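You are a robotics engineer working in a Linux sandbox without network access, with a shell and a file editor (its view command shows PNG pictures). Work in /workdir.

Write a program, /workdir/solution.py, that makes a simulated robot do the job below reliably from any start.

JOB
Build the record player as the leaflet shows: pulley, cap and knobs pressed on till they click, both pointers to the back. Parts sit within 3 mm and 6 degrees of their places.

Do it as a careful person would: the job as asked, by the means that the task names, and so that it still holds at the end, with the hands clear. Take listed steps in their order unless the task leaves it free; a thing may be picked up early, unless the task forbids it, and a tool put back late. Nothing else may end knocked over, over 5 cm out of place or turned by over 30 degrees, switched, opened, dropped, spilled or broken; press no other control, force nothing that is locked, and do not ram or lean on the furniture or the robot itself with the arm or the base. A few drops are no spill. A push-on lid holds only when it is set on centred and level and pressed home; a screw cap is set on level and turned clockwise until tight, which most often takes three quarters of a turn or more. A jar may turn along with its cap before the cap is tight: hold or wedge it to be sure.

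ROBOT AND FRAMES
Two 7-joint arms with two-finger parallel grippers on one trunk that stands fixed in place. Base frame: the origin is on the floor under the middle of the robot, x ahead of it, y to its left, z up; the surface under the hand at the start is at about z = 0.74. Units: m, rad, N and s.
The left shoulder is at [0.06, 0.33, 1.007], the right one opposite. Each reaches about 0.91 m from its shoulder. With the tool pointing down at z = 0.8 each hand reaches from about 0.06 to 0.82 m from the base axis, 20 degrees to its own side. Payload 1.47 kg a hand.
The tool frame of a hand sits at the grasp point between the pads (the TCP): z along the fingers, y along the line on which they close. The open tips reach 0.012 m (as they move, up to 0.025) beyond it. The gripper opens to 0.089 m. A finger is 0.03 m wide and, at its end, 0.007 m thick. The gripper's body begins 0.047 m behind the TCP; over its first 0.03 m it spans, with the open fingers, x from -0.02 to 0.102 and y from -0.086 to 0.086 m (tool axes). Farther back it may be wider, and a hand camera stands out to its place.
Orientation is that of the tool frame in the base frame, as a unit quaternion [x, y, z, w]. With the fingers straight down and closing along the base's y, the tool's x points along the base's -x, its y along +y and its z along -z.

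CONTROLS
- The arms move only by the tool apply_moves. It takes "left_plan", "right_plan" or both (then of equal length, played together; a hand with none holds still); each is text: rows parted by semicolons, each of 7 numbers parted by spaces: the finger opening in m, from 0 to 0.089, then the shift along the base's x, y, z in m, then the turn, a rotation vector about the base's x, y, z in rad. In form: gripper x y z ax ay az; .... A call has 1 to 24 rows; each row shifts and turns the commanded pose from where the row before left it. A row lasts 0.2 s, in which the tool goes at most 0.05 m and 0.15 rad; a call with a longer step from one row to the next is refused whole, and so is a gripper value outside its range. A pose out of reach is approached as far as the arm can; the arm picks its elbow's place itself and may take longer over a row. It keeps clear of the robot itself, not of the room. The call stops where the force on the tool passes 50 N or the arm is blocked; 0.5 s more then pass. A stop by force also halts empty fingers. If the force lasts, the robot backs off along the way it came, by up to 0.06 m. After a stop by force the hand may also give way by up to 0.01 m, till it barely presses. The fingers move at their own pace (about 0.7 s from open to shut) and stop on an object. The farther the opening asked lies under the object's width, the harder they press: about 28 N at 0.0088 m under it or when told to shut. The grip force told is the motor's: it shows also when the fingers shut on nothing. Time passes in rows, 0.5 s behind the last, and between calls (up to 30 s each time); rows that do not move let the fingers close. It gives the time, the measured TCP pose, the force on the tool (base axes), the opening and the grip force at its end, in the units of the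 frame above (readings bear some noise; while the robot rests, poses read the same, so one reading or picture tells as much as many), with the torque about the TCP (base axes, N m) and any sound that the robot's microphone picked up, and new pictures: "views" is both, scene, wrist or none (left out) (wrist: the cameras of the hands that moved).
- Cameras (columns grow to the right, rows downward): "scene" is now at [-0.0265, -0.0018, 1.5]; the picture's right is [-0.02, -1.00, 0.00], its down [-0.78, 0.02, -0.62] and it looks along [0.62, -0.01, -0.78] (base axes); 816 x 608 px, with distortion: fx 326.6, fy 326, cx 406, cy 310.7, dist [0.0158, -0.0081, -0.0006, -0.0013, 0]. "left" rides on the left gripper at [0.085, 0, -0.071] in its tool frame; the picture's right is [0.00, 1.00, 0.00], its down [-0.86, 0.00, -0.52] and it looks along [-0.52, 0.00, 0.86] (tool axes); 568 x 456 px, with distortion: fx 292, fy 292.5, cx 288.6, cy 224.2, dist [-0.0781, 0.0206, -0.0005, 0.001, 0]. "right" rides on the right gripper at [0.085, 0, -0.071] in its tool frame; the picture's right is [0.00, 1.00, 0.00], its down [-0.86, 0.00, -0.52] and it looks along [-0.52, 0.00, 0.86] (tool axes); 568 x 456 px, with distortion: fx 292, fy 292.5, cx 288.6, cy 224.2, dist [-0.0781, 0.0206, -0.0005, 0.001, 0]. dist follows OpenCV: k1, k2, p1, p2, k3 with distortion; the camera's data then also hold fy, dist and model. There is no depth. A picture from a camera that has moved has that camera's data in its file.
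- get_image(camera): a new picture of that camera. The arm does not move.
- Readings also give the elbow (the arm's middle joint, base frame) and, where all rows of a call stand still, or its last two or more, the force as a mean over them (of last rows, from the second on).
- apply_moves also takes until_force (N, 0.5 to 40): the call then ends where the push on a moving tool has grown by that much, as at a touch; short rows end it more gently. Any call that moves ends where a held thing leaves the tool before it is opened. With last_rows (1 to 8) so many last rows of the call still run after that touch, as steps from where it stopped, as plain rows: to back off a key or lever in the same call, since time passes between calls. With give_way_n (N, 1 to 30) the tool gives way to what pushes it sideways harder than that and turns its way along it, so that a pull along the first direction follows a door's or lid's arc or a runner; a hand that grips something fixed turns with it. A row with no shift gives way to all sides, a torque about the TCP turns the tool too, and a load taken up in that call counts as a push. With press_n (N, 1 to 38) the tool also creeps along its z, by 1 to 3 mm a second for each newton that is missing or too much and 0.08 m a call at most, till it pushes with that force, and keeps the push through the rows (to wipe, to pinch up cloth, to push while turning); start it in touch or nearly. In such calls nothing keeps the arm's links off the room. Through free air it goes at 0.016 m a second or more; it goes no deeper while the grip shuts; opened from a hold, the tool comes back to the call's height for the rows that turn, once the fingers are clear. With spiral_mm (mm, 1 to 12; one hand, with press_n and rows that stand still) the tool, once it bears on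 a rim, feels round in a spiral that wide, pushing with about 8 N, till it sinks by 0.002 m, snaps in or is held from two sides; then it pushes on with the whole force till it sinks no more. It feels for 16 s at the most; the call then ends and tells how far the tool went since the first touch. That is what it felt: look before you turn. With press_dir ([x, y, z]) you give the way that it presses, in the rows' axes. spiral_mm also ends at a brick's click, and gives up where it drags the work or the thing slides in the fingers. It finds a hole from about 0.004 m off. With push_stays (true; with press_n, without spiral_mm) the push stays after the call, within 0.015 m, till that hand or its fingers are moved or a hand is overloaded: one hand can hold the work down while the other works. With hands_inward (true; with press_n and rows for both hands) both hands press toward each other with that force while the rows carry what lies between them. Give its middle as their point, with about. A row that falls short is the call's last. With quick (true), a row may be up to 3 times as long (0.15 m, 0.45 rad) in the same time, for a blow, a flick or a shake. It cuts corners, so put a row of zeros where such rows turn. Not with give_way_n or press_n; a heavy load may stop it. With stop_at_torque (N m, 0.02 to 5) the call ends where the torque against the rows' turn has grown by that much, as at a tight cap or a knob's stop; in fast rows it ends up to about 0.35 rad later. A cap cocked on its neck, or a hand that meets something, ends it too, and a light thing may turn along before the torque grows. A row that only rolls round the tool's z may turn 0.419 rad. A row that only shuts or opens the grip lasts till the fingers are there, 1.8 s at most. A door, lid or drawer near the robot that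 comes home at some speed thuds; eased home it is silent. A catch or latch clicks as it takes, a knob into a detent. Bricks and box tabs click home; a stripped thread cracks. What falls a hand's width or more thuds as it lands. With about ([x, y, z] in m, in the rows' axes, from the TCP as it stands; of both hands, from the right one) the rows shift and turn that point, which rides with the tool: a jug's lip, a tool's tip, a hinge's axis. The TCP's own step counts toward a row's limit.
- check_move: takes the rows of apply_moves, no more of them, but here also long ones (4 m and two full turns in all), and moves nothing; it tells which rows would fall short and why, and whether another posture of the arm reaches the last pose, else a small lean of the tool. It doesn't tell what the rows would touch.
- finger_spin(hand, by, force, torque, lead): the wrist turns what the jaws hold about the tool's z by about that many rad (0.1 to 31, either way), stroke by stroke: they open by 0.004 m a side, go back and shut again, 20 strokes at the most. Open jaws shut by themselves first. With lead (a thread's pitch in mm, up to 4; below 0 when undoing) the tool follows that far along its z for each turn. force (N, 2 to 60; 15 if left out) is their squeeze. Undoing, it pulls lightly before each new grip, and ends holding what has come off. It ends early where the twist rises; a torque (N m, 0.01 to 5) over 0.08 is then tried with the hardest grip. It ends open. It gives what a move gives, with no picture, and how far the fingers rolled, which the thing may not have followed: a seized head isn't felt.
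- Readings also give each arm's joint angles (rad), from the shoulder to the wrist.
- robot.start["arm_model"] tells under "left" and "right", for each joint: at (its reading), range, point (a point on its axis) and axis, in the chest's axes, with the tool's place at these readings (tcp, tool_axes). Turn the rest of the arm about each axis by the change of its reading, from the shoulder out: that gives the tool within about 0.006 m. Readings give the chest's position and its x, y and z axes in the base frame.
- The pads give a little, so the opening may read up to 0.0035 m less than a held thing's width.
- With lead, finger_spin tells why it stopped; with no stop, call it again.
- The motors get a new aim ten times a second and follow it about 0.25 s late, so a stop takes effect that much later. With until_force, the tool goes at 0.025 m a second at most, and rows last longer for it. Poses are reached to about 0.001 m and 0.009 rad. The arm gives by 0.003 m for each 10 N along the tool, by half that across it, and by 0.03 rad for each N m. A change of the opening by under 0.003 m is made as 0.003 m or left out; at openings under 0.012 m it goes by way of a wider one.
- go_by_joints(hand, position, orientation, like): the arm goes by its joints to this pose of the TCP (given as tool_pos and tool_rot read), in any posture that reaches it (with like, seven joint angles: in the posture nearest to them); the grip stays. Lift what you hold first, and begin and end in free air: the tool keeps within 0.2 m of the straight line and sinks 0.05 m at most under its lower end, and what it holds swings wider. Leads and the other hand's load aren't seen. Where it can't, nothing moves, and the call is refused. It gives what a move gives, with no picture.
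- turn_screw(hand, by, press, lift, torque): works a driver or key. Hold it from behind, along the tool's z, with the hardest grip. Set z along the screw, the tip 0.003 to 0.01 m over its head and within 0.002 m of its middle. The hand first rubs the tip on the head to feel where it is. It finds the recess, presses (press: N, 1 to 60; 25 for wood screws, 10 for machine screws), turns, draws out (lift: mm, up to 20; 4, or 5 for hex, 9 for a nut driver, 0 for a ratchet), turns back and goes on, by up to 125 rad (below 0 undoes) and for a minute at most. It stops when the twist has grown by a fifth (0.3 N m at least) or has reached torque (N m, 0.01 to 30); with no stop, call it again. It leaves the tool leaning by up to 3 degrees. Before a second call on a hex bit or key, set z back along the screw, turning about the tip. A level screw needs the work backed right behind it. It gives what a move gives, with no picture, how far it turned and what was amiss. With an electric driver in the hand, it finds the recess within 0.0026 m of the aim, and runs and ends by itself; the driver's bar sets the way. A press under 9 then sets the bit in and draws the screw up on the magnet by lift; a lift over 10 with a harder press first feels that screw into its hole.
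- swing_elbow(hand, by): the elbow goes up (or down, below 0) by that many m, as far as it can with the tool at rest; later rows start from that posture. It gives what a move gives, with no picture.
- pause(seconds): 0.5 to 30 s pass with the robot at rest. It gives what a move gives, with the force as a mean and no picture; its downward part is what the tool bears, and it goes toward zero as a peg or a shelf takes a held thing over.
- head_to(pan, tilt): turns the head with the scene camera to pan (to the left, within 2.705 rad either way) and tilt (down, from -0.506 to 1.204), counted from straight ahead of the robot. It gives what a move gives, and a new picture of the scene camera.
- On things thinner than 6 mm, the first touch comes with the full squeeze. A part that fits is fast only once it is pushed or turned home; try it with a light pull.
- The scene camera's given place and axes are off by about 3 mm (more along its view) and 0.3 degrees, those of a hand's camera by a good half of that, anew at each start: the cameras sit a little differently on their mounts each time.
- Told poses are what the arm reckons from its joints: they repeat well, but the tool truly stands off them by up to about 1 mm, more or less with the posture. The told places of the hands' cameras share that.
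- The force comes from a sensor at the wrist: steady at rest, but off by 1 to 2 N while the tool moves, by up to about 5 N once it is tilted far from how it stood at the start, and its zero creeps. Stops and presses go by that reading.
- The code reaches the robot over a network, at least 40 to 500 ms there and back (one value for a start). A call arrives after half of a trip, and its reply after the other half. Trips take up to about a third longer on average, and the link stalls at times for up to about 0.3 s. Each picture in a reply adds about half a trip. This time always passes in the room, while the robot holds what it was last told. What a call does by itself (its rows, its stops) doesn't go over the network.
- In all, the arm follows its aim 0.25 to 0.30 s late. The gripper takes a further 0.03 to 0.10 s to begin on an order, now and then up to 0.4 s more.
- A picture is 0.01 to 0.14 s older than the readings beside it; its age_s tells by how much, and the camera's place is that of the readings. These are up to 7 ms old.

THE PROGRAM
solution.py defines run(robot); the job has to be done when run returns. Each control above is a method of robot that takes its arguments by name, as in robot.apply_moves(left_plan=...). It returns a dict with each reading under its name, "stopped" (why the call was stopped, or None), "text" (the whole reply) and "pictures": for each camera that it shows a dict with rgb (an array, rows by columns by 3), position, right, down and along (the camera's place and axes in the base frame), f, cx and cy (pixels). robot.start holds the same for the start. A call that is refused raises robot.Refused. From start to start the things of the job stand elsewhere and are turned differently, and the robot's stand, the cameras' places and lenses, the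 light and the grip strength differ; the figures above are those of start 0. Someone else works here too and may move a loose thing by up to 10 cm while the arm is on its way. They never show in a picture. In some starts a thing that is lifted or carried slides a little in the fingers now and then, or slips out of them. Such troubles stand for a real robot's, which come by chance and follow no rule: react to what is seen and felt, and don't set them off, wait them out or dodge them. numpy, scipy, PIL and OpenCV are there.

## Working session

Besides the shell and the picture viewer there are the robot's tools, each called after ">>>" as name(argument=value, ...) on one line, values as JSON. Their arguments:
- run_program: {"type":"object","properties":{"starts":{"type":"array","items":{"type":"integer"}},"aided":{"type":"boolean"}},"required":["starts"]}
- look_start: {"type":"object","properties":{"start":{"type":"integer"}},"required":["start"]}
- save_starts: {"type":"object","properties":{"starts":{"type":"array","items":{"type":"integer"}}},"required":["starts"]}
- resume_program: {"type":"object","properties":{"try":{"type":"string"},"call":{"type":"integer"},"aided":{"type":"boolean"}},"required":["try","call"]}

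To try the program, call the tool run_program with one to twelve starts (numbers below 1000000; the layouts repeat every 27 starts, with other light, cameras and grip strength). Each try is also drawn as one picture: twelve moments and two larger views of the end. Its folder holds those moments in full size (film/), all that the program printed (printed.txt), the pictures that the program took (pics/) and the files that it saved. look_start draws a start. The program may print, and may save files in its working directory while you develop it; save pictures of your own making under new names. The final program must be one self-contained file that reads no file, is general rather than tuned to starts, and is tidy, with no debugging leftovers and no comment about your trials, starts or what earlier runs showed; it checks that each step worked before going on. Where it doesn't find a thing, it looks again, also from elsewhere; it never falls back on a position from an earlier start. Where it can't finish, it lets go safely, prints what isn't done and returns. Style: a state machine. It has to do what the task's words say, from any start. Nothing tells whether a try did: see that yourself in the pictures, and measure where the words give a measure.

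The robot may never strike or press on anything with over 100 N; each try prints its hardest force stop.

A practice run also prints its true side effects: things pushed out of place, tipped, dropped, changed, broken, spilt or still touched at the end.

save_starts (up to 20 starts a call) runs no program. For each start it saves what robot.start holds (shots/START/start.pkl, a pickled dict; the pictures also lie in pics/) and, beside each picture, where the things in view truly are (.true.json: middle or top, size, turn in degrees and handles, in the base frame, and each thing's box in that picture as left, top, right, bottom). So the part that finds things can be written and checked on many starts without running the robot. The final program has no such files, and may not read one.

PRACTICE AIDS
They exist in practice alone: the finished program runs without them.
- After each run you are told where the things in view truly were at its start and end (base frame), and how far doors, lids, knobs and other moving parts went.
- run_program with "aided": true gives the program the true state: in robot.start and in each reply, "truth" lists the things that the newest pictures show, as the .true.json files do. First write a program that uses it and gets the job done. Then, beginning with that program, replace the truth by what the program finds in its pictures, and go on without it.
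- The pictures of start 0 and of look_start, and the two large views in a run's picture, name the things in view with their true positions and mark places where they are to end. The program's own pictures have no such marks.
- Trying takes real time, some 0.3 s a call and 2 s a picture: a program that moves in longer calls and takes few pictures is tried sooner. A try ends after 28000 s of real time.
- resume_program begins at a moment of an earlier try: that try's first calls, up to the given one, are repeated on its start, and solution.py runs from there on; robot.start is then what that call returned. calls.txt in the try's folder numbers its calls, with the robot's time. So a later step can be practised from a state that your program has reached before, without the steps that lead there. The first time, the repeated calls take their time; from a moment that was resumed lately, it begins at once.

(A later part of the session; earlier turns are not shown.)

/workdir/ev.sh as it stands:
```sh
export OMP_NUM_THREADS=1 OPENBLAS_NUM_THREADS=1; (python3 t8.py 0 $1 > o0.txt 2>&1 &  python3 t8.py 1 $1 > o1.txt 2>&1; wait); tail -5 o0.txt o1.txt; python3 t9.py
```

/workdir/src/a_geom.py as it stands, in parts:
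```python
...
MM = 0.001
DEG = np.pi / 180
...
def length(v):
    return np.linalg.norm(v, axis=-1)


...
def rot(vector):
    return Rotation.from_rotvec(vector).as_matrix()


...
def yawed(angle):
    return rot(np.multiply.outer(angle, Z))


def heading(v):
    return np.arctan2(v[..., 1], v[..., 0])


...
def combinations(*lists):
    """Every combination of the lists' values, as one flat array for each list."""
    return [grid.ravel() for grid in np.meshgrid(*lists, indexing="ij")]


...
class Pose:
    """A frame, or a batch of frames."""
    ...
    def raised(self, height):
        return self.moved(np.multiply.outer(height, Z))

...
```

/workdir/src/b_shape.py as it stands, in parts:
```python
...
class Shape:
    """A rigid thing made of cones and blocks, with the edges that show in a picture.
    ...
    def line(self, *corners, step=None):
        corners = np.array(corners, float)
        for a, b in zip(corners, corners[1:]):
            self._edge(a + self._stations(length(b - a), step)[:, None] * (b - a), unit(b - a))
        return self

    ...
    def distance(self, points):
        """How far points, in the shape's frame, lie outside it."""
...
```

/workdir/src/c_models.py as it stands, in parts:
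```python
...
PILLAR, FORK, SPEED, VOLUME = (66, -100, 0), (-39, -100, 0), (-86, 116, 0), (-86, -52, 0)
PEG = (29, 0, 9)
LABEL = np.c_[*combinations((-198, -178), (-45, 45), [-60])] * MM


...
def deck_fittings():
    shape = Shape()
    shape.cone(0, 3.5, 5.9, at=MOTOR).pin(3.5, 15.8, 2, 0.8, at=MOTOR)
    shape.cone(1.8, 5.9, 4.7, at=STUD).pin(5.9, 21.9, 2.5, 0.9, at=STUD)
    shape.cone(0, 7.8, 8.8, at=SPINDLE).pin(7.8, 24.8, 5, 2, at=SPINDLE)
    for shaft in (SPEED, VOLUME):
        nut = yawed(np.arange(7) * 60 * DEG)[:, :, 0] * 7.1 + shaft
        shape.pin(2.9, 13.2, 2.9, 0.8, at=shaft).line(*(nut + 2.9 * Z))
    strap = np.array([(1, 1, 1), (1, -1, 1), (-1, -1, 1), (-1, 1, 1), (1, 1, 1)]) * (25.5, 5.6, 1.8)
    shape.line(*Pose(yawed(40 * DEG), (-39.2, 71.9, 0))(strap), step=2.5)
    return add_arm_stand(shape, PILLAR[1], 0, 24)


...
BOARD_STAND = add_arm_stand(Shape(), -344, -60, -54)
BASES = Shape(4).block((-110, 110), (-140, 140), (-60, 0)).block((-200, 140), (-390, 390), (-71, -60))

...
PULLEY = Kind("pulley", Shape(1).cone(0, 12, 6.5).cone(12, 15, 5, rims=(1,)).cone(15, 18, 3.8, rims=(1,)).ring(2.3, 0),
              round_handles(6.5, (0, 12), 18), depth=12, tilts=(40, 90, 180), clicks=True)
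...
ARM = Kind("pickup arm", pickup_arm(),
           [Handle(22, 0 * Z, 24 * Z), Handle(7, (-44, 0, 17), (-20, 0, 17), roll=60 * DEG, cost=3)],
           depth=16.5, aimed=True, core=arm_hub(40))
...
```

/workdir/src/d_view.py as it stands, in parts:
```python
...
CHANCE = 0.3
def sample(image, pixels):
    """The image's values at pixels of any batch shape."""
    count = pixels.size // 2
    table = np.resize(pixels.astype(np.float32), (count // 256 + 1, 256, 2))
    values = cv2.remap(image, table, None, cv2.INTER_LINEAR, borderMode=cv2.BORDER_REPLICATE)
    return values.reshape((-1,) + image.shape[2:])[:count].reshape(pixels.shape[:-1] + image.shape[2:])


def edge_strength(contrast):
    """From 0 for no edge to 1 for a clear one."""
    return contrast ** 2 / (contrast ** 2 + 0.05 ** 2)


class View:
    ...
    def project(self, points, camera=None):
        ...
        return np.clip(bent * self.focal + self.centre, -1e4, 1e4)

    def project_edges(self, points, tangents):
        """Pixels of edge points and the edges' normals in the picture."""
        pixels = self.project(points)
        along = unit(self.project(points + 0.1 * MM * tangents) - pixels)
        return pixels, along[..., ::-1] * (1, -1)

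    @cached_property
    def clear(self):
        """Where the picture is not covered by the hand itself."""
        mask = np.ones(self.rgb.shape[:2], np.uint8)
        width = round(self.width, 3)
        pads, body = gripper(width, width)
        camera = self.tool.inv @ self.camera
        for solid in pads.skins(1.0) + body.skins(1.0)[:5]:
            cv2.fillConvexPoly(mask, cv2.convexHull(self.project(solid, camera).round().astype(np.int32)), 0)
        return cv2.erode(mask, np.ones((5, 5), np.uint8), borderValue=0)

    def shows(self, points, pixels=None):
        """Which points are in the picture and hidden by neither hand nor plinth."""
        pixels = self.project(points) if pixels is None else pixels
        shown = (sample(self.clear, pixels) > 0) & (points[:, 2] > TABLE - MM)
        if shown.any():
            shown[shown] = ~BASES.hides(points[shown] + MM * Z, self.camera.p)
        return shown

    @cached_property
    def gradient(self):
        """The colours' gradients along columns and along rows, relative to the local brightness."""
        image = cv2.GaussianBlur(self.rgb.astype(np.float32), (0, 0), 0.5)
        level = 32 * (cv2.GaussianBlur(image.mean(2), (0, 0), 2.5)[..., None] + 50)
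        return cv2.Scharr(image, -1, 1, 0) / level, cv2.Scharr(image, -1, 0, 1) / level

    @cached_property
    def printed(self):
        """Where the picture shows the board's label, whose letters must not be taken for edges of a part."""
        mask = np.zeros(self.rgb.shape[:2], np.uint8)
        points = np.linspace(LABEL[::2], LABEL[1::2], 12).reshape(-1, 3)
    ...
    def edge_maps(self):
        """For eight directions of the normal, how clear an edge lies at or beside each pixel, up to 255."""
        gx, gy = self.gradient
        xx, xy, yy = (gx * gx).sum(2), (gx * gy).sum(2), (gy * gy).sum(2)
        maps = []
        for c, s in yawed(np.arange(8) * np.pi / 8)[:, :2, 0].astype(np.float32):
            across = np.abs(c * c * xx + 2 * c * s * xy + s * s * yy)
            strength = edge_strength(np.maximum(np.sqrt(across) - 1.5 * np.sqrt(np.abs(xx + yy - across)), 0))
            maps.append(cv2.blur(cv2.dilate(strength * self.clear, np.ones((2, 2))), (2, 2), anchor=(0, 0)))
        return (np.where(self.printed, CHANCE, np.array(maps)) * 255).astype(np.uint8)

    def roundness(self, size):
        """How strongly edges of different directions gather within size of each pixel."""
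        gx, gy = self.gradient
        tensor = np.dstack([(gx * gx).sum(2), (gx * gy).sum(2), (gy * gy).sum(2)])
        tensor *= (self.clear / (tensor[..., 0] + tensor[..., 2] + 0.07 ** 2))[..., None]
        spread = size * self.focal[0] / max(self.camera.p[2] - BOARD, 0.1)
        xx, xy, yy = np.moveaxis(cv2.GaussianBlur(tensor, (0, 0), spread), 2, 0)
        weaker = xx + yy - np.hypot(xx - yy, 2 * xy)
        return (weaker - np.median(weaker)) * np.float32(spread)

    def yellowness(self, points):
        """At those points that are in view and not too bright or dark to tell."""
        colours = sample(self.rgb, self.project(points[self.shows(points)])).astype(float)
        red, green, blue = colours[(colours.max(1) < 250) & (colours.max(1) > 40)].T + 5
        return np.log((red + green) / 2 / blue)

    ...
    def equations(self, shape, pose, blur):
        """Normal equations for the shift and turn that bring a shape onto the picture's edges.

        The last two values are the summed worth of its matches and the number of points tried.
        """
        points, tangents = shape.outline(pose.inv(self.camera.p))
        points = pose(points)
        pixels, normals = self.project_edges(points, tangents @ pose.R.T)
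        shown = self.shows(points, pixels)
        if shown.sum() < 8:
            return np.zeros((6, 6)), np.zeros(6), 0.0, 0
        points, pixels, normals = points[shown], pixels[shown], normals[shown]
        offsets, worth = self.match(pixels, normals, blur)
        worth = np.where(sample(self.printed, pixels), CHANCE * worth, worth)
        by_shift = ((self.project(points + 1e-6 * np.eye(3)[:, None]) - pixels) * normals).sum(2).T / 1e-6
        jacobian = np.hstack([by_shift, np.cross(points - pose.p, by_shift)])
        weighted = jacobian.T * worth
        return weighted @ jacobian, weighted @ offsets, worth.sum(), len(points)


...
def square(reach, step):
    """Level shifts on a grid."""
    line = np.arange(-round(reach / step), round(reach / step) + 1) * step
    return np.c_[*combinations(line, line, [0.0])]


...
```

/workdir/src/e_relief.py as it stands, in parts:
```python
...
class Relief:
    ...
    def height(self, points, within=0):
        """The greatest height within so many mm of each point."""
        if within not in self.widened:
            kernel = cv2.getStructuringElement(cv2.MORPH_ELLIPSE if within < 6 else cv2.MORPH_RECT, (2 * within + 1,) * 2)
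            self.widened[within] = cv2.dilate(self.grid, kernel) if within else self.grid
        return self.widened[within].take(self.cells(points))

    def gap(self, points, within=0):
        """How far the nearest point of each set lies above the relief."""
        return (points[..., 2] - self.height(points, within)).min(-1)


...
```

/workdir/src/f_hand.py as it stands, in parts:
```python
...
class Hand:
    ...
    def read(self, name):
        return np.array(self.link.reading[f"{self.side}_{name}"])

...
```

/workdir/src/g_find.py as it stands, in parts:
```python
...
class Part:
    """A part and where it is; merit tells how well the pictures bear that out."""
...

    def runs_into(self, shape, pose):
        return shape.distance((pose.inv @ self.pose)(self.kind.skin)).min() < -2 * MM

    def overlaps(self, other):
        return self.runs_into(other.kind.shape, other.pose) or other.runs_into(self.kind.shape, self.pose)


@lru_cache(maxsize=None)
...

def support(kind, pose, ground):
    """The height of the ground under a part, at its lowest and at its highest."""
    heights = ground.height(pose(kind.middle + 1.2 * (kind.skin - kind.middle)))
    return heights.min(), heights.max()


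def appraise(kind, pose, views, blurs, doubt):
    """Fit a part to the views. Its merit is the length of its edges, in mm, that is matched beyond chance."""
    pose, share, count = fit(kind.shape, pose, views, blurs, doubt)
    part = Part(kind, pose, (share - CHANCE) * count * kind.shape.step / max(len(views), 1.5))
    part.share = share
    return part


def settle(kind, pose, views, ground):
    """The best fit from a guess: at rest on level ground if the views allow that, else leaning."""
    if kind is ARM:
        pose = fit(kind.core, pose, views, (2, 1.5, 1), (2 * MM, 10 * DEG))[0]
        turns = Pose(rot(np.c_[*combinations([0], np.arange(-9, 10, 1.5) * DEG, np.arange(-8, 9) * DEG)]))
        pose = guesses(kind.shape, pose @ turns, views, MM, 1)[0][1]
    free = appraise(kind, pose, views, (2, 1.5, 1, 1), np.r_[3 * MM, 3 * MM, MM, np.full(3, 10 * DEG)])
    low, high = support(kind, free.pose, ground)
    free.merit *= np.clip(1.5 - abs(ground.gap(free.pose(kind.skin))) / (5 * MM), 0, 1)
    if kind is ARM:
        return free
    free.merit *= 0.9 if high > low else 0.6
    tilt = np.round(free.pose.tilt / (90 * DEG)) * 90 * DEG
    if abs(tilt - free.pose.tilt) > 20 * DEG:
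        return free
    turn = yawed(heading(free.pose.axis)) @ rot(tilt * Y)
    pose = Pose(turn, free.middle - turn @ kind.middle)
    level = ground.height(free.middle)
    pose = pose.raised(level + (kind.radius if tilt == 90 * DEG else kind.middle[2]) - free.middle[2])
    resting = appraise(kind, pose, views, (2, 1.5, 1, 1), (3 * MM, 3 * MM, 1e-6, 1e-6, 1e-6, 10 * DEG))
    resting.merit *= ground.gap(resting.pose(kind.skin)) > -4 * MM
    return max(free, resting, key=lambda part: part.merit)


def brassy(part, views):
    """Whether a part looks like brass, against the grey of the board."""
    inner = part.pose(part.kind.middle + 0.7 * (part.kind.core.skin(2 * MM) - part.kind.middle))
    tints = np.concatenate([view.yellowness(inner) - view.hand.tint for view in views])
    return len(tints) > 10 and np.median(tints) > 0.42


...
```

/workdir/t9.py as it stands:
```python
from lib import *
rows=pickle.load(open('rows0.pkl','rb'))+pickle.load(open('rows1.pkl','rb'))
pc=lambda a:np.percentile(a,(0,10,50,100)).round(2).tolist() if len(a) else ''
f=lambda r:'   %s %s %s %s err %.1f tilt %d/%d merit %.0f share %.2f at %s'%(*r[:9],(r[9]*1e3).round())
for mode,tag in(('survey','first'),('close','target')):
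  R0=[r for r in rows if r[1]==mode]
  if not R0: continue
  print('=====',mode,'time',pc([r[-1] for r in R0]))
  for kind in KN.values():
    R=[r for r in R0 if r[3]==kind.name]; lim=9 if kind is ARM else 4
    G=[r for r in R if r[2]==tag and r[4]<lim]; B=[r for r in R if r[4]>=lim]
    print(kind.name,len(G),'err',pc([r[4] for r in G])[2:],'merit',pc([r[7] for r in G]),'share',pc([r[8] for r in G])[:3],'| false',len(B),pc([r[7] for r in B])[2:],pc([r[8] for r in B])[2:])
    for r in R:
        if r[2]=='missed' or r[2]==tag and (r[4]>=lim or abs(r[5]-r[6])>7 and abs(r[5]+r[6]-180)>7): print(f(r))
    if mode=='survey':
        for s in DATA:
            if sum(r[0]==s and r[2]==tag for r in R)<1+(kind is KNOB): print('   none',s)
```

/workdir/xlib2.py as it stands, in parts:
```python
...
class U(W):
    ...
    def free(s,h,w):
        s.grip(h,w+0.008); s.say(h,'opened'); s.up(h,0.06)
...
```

```bash
cd /workdir && python3 - <<'EOF'
s=open('src/c_models.py').read()
s=s.replace("LABEL = np.c_[*combinations((-198, -178), (-45, 45), [-60])] * MM\n","")
s=s.replace('''BASES = Shape''','''LABEL = Shape(1).line(*[(-187.2 + 8.3 * x, 42.3 * y, -60) for x, y in CORNERS])
BASES = Shape''')
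s=s.replace('''PEG = (29, 0, 9)
''','''PEG = (29, 0, 9)
CORNERS = [(1, 1), (1, -1), (-1, -1), (-1, 1), (1, 1)]
''')
s=s.replace("strap = np.array([(1, 1, 1), (1, -1, 1), (-1, -1, 1), (-1, 1, 1), (1, 1, 1)]) * (25.5, 5.6, 1.8)","strap = [(25.5 * x, 5.6 * y, 1.8) for x, y in CORNERS]")
s=s.replace("(-39.2, 71.9, 0))(strap)","(-39.2, 71.9, 0))(np.array(strap))")
open('src/c_models.py','w').write(s)
s=open('src/d_view.py').read()
a=s.index('    @cached_property\n    def gradient'); b=s.index('    @cached_property\n    def edge_maps')
s=s[:a]+'''    @cached_property
    def label(self):
        """Masks of the board's label and of its border, which must not be taken for edges of a part."""
        face, border = np.zeros((2,) + self.rgb.shape[:2], np.uint8)
        pixels = self.project(LABEL.points[self.shows(LABEL.points)]).round().astype(np.int32)
        if len(pixels):
            cv2.fillConvexPoly(face, cv2.convexHull(pixels), 1)
            cv2.polylines(border, [cv2.convexHull(pixels)], True, 1, 2)
        return face, border

    @cached_property
    def gradient(self):
        """Gradients of brightness and colour along columns and along rows; 1 is a fair edge for this camera."""
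        stroke = 2 * int(1.3 * MM * self.focal[0] / length(self.camera.p - LABEL.points[0])) + 3
        unlettered = cv2.morphologyEx(self.rgb, cv2.MORPH_CLOSE, np.ones((stroke, stroke), np.uint8))
        image = np.where(self.label[0][..., None], unlettered, self.rgb).astype(np.float32)
        level = 32 * (cv2.GaussianBlur(image.mean(2), (0, 0), 2.5)[..., None] + 50)
        image = cv2.GaussianBlur(image @ np.float32([[0.58, 0.9, 1], [0.58, 0.9, -1], [0.58, -1.8, 0]]), (0, 0), 0.5)
        gx, gy = cv2.Scharr(image, -1, 1, 0) / level, cv2.Scharr(image, -1, 0, 1) / level
        fair = 0.02 + 3 * np.median(np.abs(gx[..., 0]))
        return gx / fair, gy / fair

'''+s[b:]
s=s.replace("return contrast ** 2 / (contrast ** 2 + 0.05 ** 2)","return contrast ** 2 / (contrast ** 2 + 1)")
s=s.replace("tensor[..., 2] + 0.07 ** 2))","tensor[..., 2] + 2.5))")
s=s.replace("np.where(self.printed, CHANCE, np.array(maps))","np.where(self.label[1], CHANCE, np.array(maps))")
s=s.replace("np.where(sample(self.printed, pixels), CHANCE * worth, worth)","np.where(sample(self.label[1], pixels + offsets[:, None] * normals), CHANCE * worth, worth)")
s=s.replace('''        red, green, blue = colours[(colours.max(1) < 250) & (colours.max(1) > 40)].T + 5
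        return np.log((red + green) / 2 / blue)''','''        _, green, blue = colours[(colours.max(1) < 250) & (colours.max(1) > 40)].T + 5
        return np.log(green / blue)''')
open('src/d_view.py','w').write(s)
s=open('src/g_find.py').read()
s=s.replace('''    def runs_into(self, shape, pose):
        return shape.distance((pose.inv @ self.pose)(self.kind.skin)).min() < -2 * MM

    def overlaps(self, other):
        return self.runs_into(other.kind.shape, other.pose) or other.runs_into(self.kind.shape, self.pose)
''','''    def runs_into(self, shape, pose):
        depths = -shape.distance((pose.inv @ self.pose)(np.vstack([self.kind.middle, self.kind.skin])))
        return depths.max() > 2 * MM or depths[0] > -0.7 * min(self.kind.radius, self.kind.middle[2])

    def overlaps(self, other):
        return self.runs_into(other.kind.shape, other.pose) or other.runs_into(self.kind.shape, self.pose)
''')
a=s.index('def support'); b=s.index('def appraise')
s=s[:a]+'''def misfit(part, ground):
    """How far a part floats above the ground or is sunk into it, wherever within 2 mm it may be."""
    points = part.pose(part.kind.skin) + square(2 * MM, 2 * MM)[:, None]
    gaps = ground.gap(points)
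    return max(gaps.min(), -gaps.max(), 0)


'''+s[b:]
a=s.index("    low, high = support"); b=s.index("def brassy")
s=s[:a]+'''    free.merit *= np.clip(1.4 - misfit(free, ground) / (4 * MM), 0, 1)
    if kind is ARM:
        return free
    levels = np.unique(ground.height(free.middle + square(kind.radius + 4 * MM, 2 * MM)))
    free.merit *= 0.9 if len(levels) > 1 else 0.6
    tilt = np.round(free.pose.tilt / (90 * DEG)) * 90 * DEG
    if abs(tilt - free.pose.tilt) > 20 * DEG:
        return free
    turn = yawed(heading(free.pose.axis)) @ rot(tilt * Y)
    lifts = levels + (kind.radius if np.isclose(tilt, 90 * DEG) else kind.middle[2]) - free.middle[2]
    pose = Pose(turn, free.middle - turn @ kind.middle).raised(min(lifts, key=abs))
    resting = appraise(kind, pose, views, (2, 1.5, 1, 1), (3 * MM, 3 * MM, 1e-6, 1e-6, 1e-6, 10 * DEG))
    resting.merit *= misfit(resting, ground) < 3 * MM
    return max(free, resting, key=lambda part: part.merit)


'''+s[b:]
s=s.replace("np.median(tints) > 0.42","np.median(tints) > 0.36")
s=s.replace("    part = Part(kind, pose, (share - CHANCE) * count * kind.shape.step / max(len(views), 1.5))","    chance = CHANCE / 2 if kind is PULLEY else CHANCE\n    part = Part(kind, pose, (share - chance) * count * kind.shape.step / max(len(views), 1.5))")
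open('src/g_find.py','w').write(s)
EOF
sed -i 's/tail -5 o0.txt o1.txt/cat o0.txt o1.txt | tail -8/' ev.sh; time bash ev.sh
```

```text
===== survey time [13.25, 13.79, 15.19, 21.17]
idler wheel 26 err [0.84, 2.16] merit [99.23, 120.42, 171.38, 208.4] share [0.59, 0.74, 0.84] | false 0  
platter 26 err [0.5, 1.52] merit [549.54, 642.86, 757.83, 942.06] share [0.72, 0.75, 0.79] | false 0  
pickup arm 26 err [4.81, 6.3] merit [129.47, 165.36, 208.87, 298.95] share [0.54, 0.58, 0.64] | false 9 [2.29, 45.07] [0.33, 0.39]
counterweight 24 err [0.7, 2.31] merit [29.67, 58.1, 74.09, 86.55] share [0.49, 0.73, 0.8] | false 28 [23.04, 43.35] [0.53, 0.8]
   131 survey first counterweight err 625.8 tilt 90/95 merit 43 share 0.63 at [-214.  154.  -60.]
   130 survey first counterweight err 795.9 tilt 90/93 merit 28 share 0.58 at [123. 381. -50.]
pulley 18 err [1.05, 3.45] merit [25.07, 30.7, 43.33, 61.52] share [0.36, 0.39, 0.46] | false 7 [28.75, 34.51] [0.36, 0.42]
   11 survey first pulley err 4.4 tilt 90/0 merit 30 share 0.34 at [-221. -176.  -62.]
   110 survey first pulley err 5.9 tilt 90/37 merit 16 share 0.34 at [-220. -151.  -61.]
   112 survey first pulley err 4.9 tilt 90/89 merit 29 share 0.36 at [-118. -451.  -65.]
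   125 survey first pulley err 4.8 tilt 90/90 merit 30 share 0.36 at [-190.    4.  -53.]
   109 survey first pulley err 4.8 tilt 90/37 merit 22 share 0.40 at [ 122. -438.  -61.]
   124 survey first pulley err 6.0 tilt 90/33 merit 16 share 0.42 at [-177.  -68.  -48.]
   130 survey first pulley err 3.2 tilt 90/180 merit 25 share 0.52 at [  50. -177.  -51.]
   134 survey first pulley err 4.3 tilt 90/0 merit 35 share 0.38 at [ -98. -223.  -51.]
   none 113
cap 24 err [0.65, 2.41] merit [36.23, 49.21, 52.26, 58.3] share [0.68, 0.7, 0.72] | false 27 [22.57, 41.53] [0.5, 0.7]
   14 survey first cap err 329.5 tilt 0/103 merit 26 share 0.61 at [110. 135.   7.]
   120 survey first cap err 421.3 tilt 86/87 merit 29 share 0.51 at [-71. 392. -53.]
knob 48 err [0.52, 1.4] merit [28.05, 56.36, 92.74, 105.28] share [0.44, 0.59, 0.71] | false 55 [17.98, 41.27] [0.44, 0.6]
   131 survey first knob err 566.7 tilt 90/92 merit 35 share 0.47 at [ -25. -380.  -50.]
   133 survey first knob err 323.0 tilt 0/90 merit 15 share 0.41 at [121. 382. -49.]
   117 survey first knob err 452.9 tilt 0/90 merit 21 share 0.46 at [ 124. -382.  -49.]
   134 survey first knob err 11.6 tilt 88/93 merit 41 share 0.60 at [-208.  182.  -50.]
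real	3m29.754s
user	6m20.975s
sys	0m29.521s
```

```bash
cd /workdir; ls; wc -l src/*; cat src/a_geom.py src/b_shape.py
```

```text
armfit.pkl
crop.py
dev_collect.py
dv.py
e1.py
e2.py
e3.py
e4.py
e5.py
e6.py
e7.py
e8.py
e9.py
ev.sh
fit3.py
fitarm.py
fitarm2.py
fitparts.py
fitpl.py
fitplat.py
fm.pkl
kin.py
lib.py
mont.py
o0.txt
o1.txt
old
pics
pl23.pkl
pm.py
rows0.pkl
rows1.pkl
runs
shots
solution.py
src
start0
t1.py
t10.py
t11.py
t12.py
t2.py
t3.py
t4.py
t5.py
t6.py
t7.py
t8.py
t9.py
tab.py
v
vt.py
xlib.py
xlib2.py
  123 src/a_geom.py
  139 src/b_shape.py
  131 src/c_models.py
  256 src/d_view.py
   47 src/e_relief.py
  167 src/f_hand.py
  138 src/g_find.py
   63 src/k_cell.py
 1064 total
"""Builds the record player of the leaflet, by sight and touch.

All places are kept in the frame of the deck: its origin is the middle of the plinth's top,
x points to the back and z up. Each hand learns where that frame lies, and how its camera is
mounted, from pictures of the plinth. Parts are found by fitting their known shapes to the
edges in the pictures. The state machine at the end of the file takes the leaflet's steps in
order and checks each of them.
"""
from functools import cached_property, lru_cache

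import cv2
import numpy as np
from scipy.spatial.transform import Rotation

MM = 0.001
DEG = np.pi / 180
X, Y, Z = np.eye(3)


# ---------------------------------------------------------------- geometry

def length(v):
    return np.linalg.norm(v, axis=-1)


def unit(v):
    return v / np.maximum(length(v), 1e-12)[..., None]


def rot(vector):
    return Rotation.from_rotvec(vector).as_matrix()


def rotvec(matrix):
    return Rotation.from_matrix(matrix).as_rotvec()


def yawed(angle):
    return rot(np.multiply.outer(angle, Z))


def heading(v):
    return np.arctan2(v[..., 1], v[..., 0])


def wrap(angle):
    return (angle + np.pi) % (2 * np.pi) - np.pi


def angle_between(a, b):
    return np.arccos(np.clip((unit(a) * unit(b)).sum(-1), -1, 1))


def combinations(*lists):
    """Every combination of the lists' values, as one flat array for each list."""
    return [grid.ravel() for grid in np.meshgrid(*lists, indexing="ij")]


def tool_turn(azimuth, pitch=0.0, roll=0.0):
    """Fingers down and camera side towards azimuth; pitch lifts that side, roll lifts one finger."""
    angles = np.stack(np.broadcast_arrays(azimuth, roll + np.pi, pitch), -1)
    return Rotation.from_euler("ZXY", angles).as_matrix()


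def tool_angles(R):
    """Azimuth, pitch and roll of a tool orientation."""
    return (np.arctan2(R[..., 0, 1], -R[..., 1, 1]), np.arctan2(R[..., 2, 0], -R[..., 2, 2]),
            -np.arcsin(np.clip(R[..., 2, 1], -1, 1)))


class Pose:
    """A frame, or a batch of frames."""

    def __init__(self, R=np.eye(3), p=np.zeros(3)):
        R, p = np.asarray(R, float), np.asarray(p, float)
        batch = np.broadcast_shapes(R.shape[:-2], p.shape[:-1])
        self.R, self.p = np.broadcast_to(R, batch + (3, 3)), np.broadcast_to(p, batch + (3,))

    def __matmul__(self, other):
        return Pose(self.R @ other.R, (self.R @ other.p[..., None])[..., 0] + self.p)

    def __call__(self, points):
        if np.ndim(points) == 1:
            return self.R @ points + self.p
        return points @ np.swapaxes(self.R, -1, -2) + self.p[..., None, :]

    def __getitem__(self, index):
        return Pose(self.R[index], self.p[index])

    def __len__(self):
        return len(self.p)

    @staticmethod
    def join(poses):
        return Pose(np.concatenate([pose.R.reshape(-1, 3, 3) for pose in poses]),
                    np.concatenate([pose.p.reshape(-1, 3) for pose in poses]))

    @property
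    def inv(self):
        back = np.swapaxes(self.R, -1, -2)
        return Pose(back, -(back @ self.p[..., None])[..., 0])

    @property
    def axis(self):
        return self.R[..., 2]

    @property
    def yaw(self):
        return heading(self.R[..., 0])

    @property
    def tilt(self):
        return angle_between(self.axis, Z)

    def moved(self, shift, turn=None):
        return Pose(self.R if turn is None else rot(turn) @ self.R, self.p + shift)

    def raised(self, height):
        return self.moved(np.multiply.outer(height, Z))

    def minus(self, other):
        """The shift and the turn that take the other pose to this one."""
        return np.concatenate([self.p - other.p, rotvec(self.R @ other.inv.R)], -1)


# ------------------------------------------------------------------ shapes

class Shape:
    """A rigid thing made of cones and blocks, with the edges that show in a picture.

    It is described in mm and kept in m; step is the spacing of the points on its edges.
    """

    def __init__(self, step=1.5):
        self.step = step
        self.points, self.tangents = np.zeros((0, 3)), np.zeros((0, 3))
        self.frames, self.origins = np.zeros((0, 3, 3)), np.zeros((0, 3))
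        self.halves, self.tapers = np.zeros((0, 3)), np.zeros((0, 2))
        self.flanks = np.zeros((0, 2))

    def _edge(self, points, tangents):
        self.points = np.vstack([self.points, points * MM])
        self.tangents = np.vstack([self.tangents, np.broadcast_to(tangents, points.shape)])

    def _solid(self, frame, origin, half, radius=1e4, slope=0.0):
        self.frames = np.vstack([self.frames, [frame]])
        self.origins = np.vstack([self.origins, np.array(origin) * MM])
        self.halves = np.vstack([self.halves, np.array(half) * MM])
        self.tapers = np.vstack([self.tapers, [radius * MM, slope]])

    def _stations(self, span, step):
        count = int(span / (step or self.step) + 0.63)
        return (np.arange(count) + 0.5) / max(count, 1)

    def ring(self, radius, z, at=(0, 0, 0), frame=np.eye(3), step=None):
        turn = 2 * np.pi * self._stations(2 * np.pi * radius, step)
        c, s, one = np.cos(turn), np.sin(turn), np.ones(len(turn))
        self._edge(np.c_[radius * c, radius * s, z * one] @ frame.T + at, np.c_[-s, c, 0 * one] @ frame.T)
        return self

    def line(self, *corners, step=None):
        corners = np.array(corners, float)
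        for a, b in zip(corners, corners[1:]):
            self._edge(a + self._stations(length(b - a), step)[:, None] * (b - a), unit(b - a))
        return self

    def cone(self, z0, z1, r0, r1=None, at=(0, 0, 0), frame=np.eye(3), rims=(0, 1), step=None):
        r1 = r0 if r1 is None else r1
        for z, r in np.array([(z0, r0), (z1, r1)])[list(rims)]:
            self.ring(r, z, at, frame, step)
        along = (self._stations(z1 - z0, step) - 0.5) * (z1 - z0) * MM
        self.flanks = np.vstack([self.flanks, np.c_[np.full(len(along), len(self.origins)), along]])
        widest = max(r0, r1)
        self._solid(frame, frame[:, 2] * (z0 + z1) / 2 + at, (widest, widest, (z1 - z0) / 2),
                    (r0 + r1) / 2, (r1 - r0) / (z1 - z0))
        return self

    def pin(self, z0, z1, radius, chamfer, at=(0, 0, 0)):
        self.cone(z0, z1 - chamfer, radius, at=at)
        return self.cone(z1 - chamfer, z1, radius, radius - chamfer, at=at, rims=(1,))

    def block(self, xs, ys, zs, drawn=True, step=None):
        low, high = np.sort([xs, ys, zs], axis=1).T
        middle, half = (low + high) / 2, (high - low) / 2
        self._solid(np.eye(3), middle, half)
        for k in range(3 if drawn else 0):
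            for signs in ((1, 1, 1), (1, 1, -1), (1, -1, 1), (1, -1, -1)):
                end = middle + np.roll(signs, k) * half
                self.line(end, end - 2 * half[k] * np.eye(3)[k], step=step)
        return self

    def _local(self, points):
        return (points - self.origins[:, None]) @ self.frames

    def hides(self, points, eye):
        """Which points lie behind this shape as seen from eye, all in the shape's frame."""
        start = self._local(points)
        way = self._local(eye[None]) - start + 1e-12
        half = self.halves[:, None] - 0.2 * MM
        a, b = (-half - start) / way, (half - start) / way
        enter, leave = np.maximum(np.minimum(a, b).max(2), 0), np.minimum(np.maximum(a, b).min(2), 1)
        r = self.tapers[:, :1] - 0.2 * MM + self.tapers[:, 1:] * start[..., 2]
        dr = self.tapers[:, 1:] * way[..., 2]
        qa = (way[..., :2] ** 2).sum(2) - dr ** 2
        qb = (way[..., :2] * start[..., :2]).sum(2) - r * dr
        qc = (start[..., :2] ** 2).sum(2) - r ** 2
        t = np.array([enter, leave, np.clip(-qb / (qa + 1e-15), enter, leave)])
        return ((enter < leave) & (((qa * t + 2 * qb) * t + qc).min(0) < 0)).any(0)

    def outline(self, eye):
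        """Points and directions of the edges that show from eye, the cones' flanks among them."""
        index, z = self.flanks[:, 0].astype(int), self.flanks[:, 1]
        frames, (radius, slope) = self.frames[index], self.tapers[index].T
        seen = self._local(eye[None])[index, 0]
        spread = np.arccos(np.clip((radius + slope * seen[:, 2]) / (length(seen[:, :2]) + 1e-9), -1, 1))
        points, tangents = [self.points], [self.tangents]
        for turn in (heading(seen) + spread, heading(seen) - spread):
            c, s, r = np.cos(turn), np.sin(turn), radius + slope * z
            points.append(np.einsum("sij,sj->si", frames, np.c_[r * c, r * s, z]) + self.origins[index])
            tangents.append(np.einsum("sij,sj->si", frames, np.c_[slope * c, slope * s, np.ones(len(z))]))
        points, tangents = np.vstack(points), np.vstack(tangents)
        shown = ~self.hides(points, eye)
        return points[shown], tangents[shown]

    @lru_cache(maxsize=None)
    def sketch(self, direction):
        """64 points of the outline, and their directions, as seen from afar."""
        points, tangents = self.outline(np.array(direction, float))
        picked = np.linspace(0, len(points) - 1, 64).round().astype(int)
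        return np.array([points[picked], tangents[picked]])

    def distance(self, points):
        """How far points, in the shape's frame, lie outside it."""
        local = self._local(points)
        over = np.abs(local) - self.halves[:, None]
        flank = length(local[..., :2]) - self.tapers[:, :1]
        side = np.maximum(length(np.maximum(over[..., :2], 0)), flank)
        outside = np.hypot(side, np.maximum(over[..., 2], 0))
        return np.where(outside > 0, outside, np.maximum(over.max(2), flank)).min(0)

    @lru_cache(maxsize=None)
    def skins(self, step):
        """For each solid, points all over its surface, at most step apart."""
        def span(half):
            return np.linspace(-half, half, int(np.ceil(2 * half / step)) + 1)

        skins = []
        for frame, origin, half, (radius, slope) in zip(self.frames, self.origins, self.halves, self.tapers):
            if radius > 1:
                faces = [np.c_[*combinations(*[(-h, h) if i == k else span(h) for i, h in enumerate(half)])]
                         for k in range(3)]
            else:
                turn, z = combinations(span(np.pi * half[0]) / half[0], span(half[2]))
                ends = np.c_[*combinations(span(half[0]), span(half[1]), (-half[2], half[2]))]
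                r = radius + slope * z
                faces = [np.c_[r * np.cos(turn), r * np.sin(turn), z],
                         ends[length(ends[:, :2]) < radius + slope * ends[:, 2]]]
            skins.append(np.unique(np.vstack(faces), axis=0) @ frame.T + origin)
        return skins

    def skin(self, step):
        return np.vstack(self.skins(step))
```

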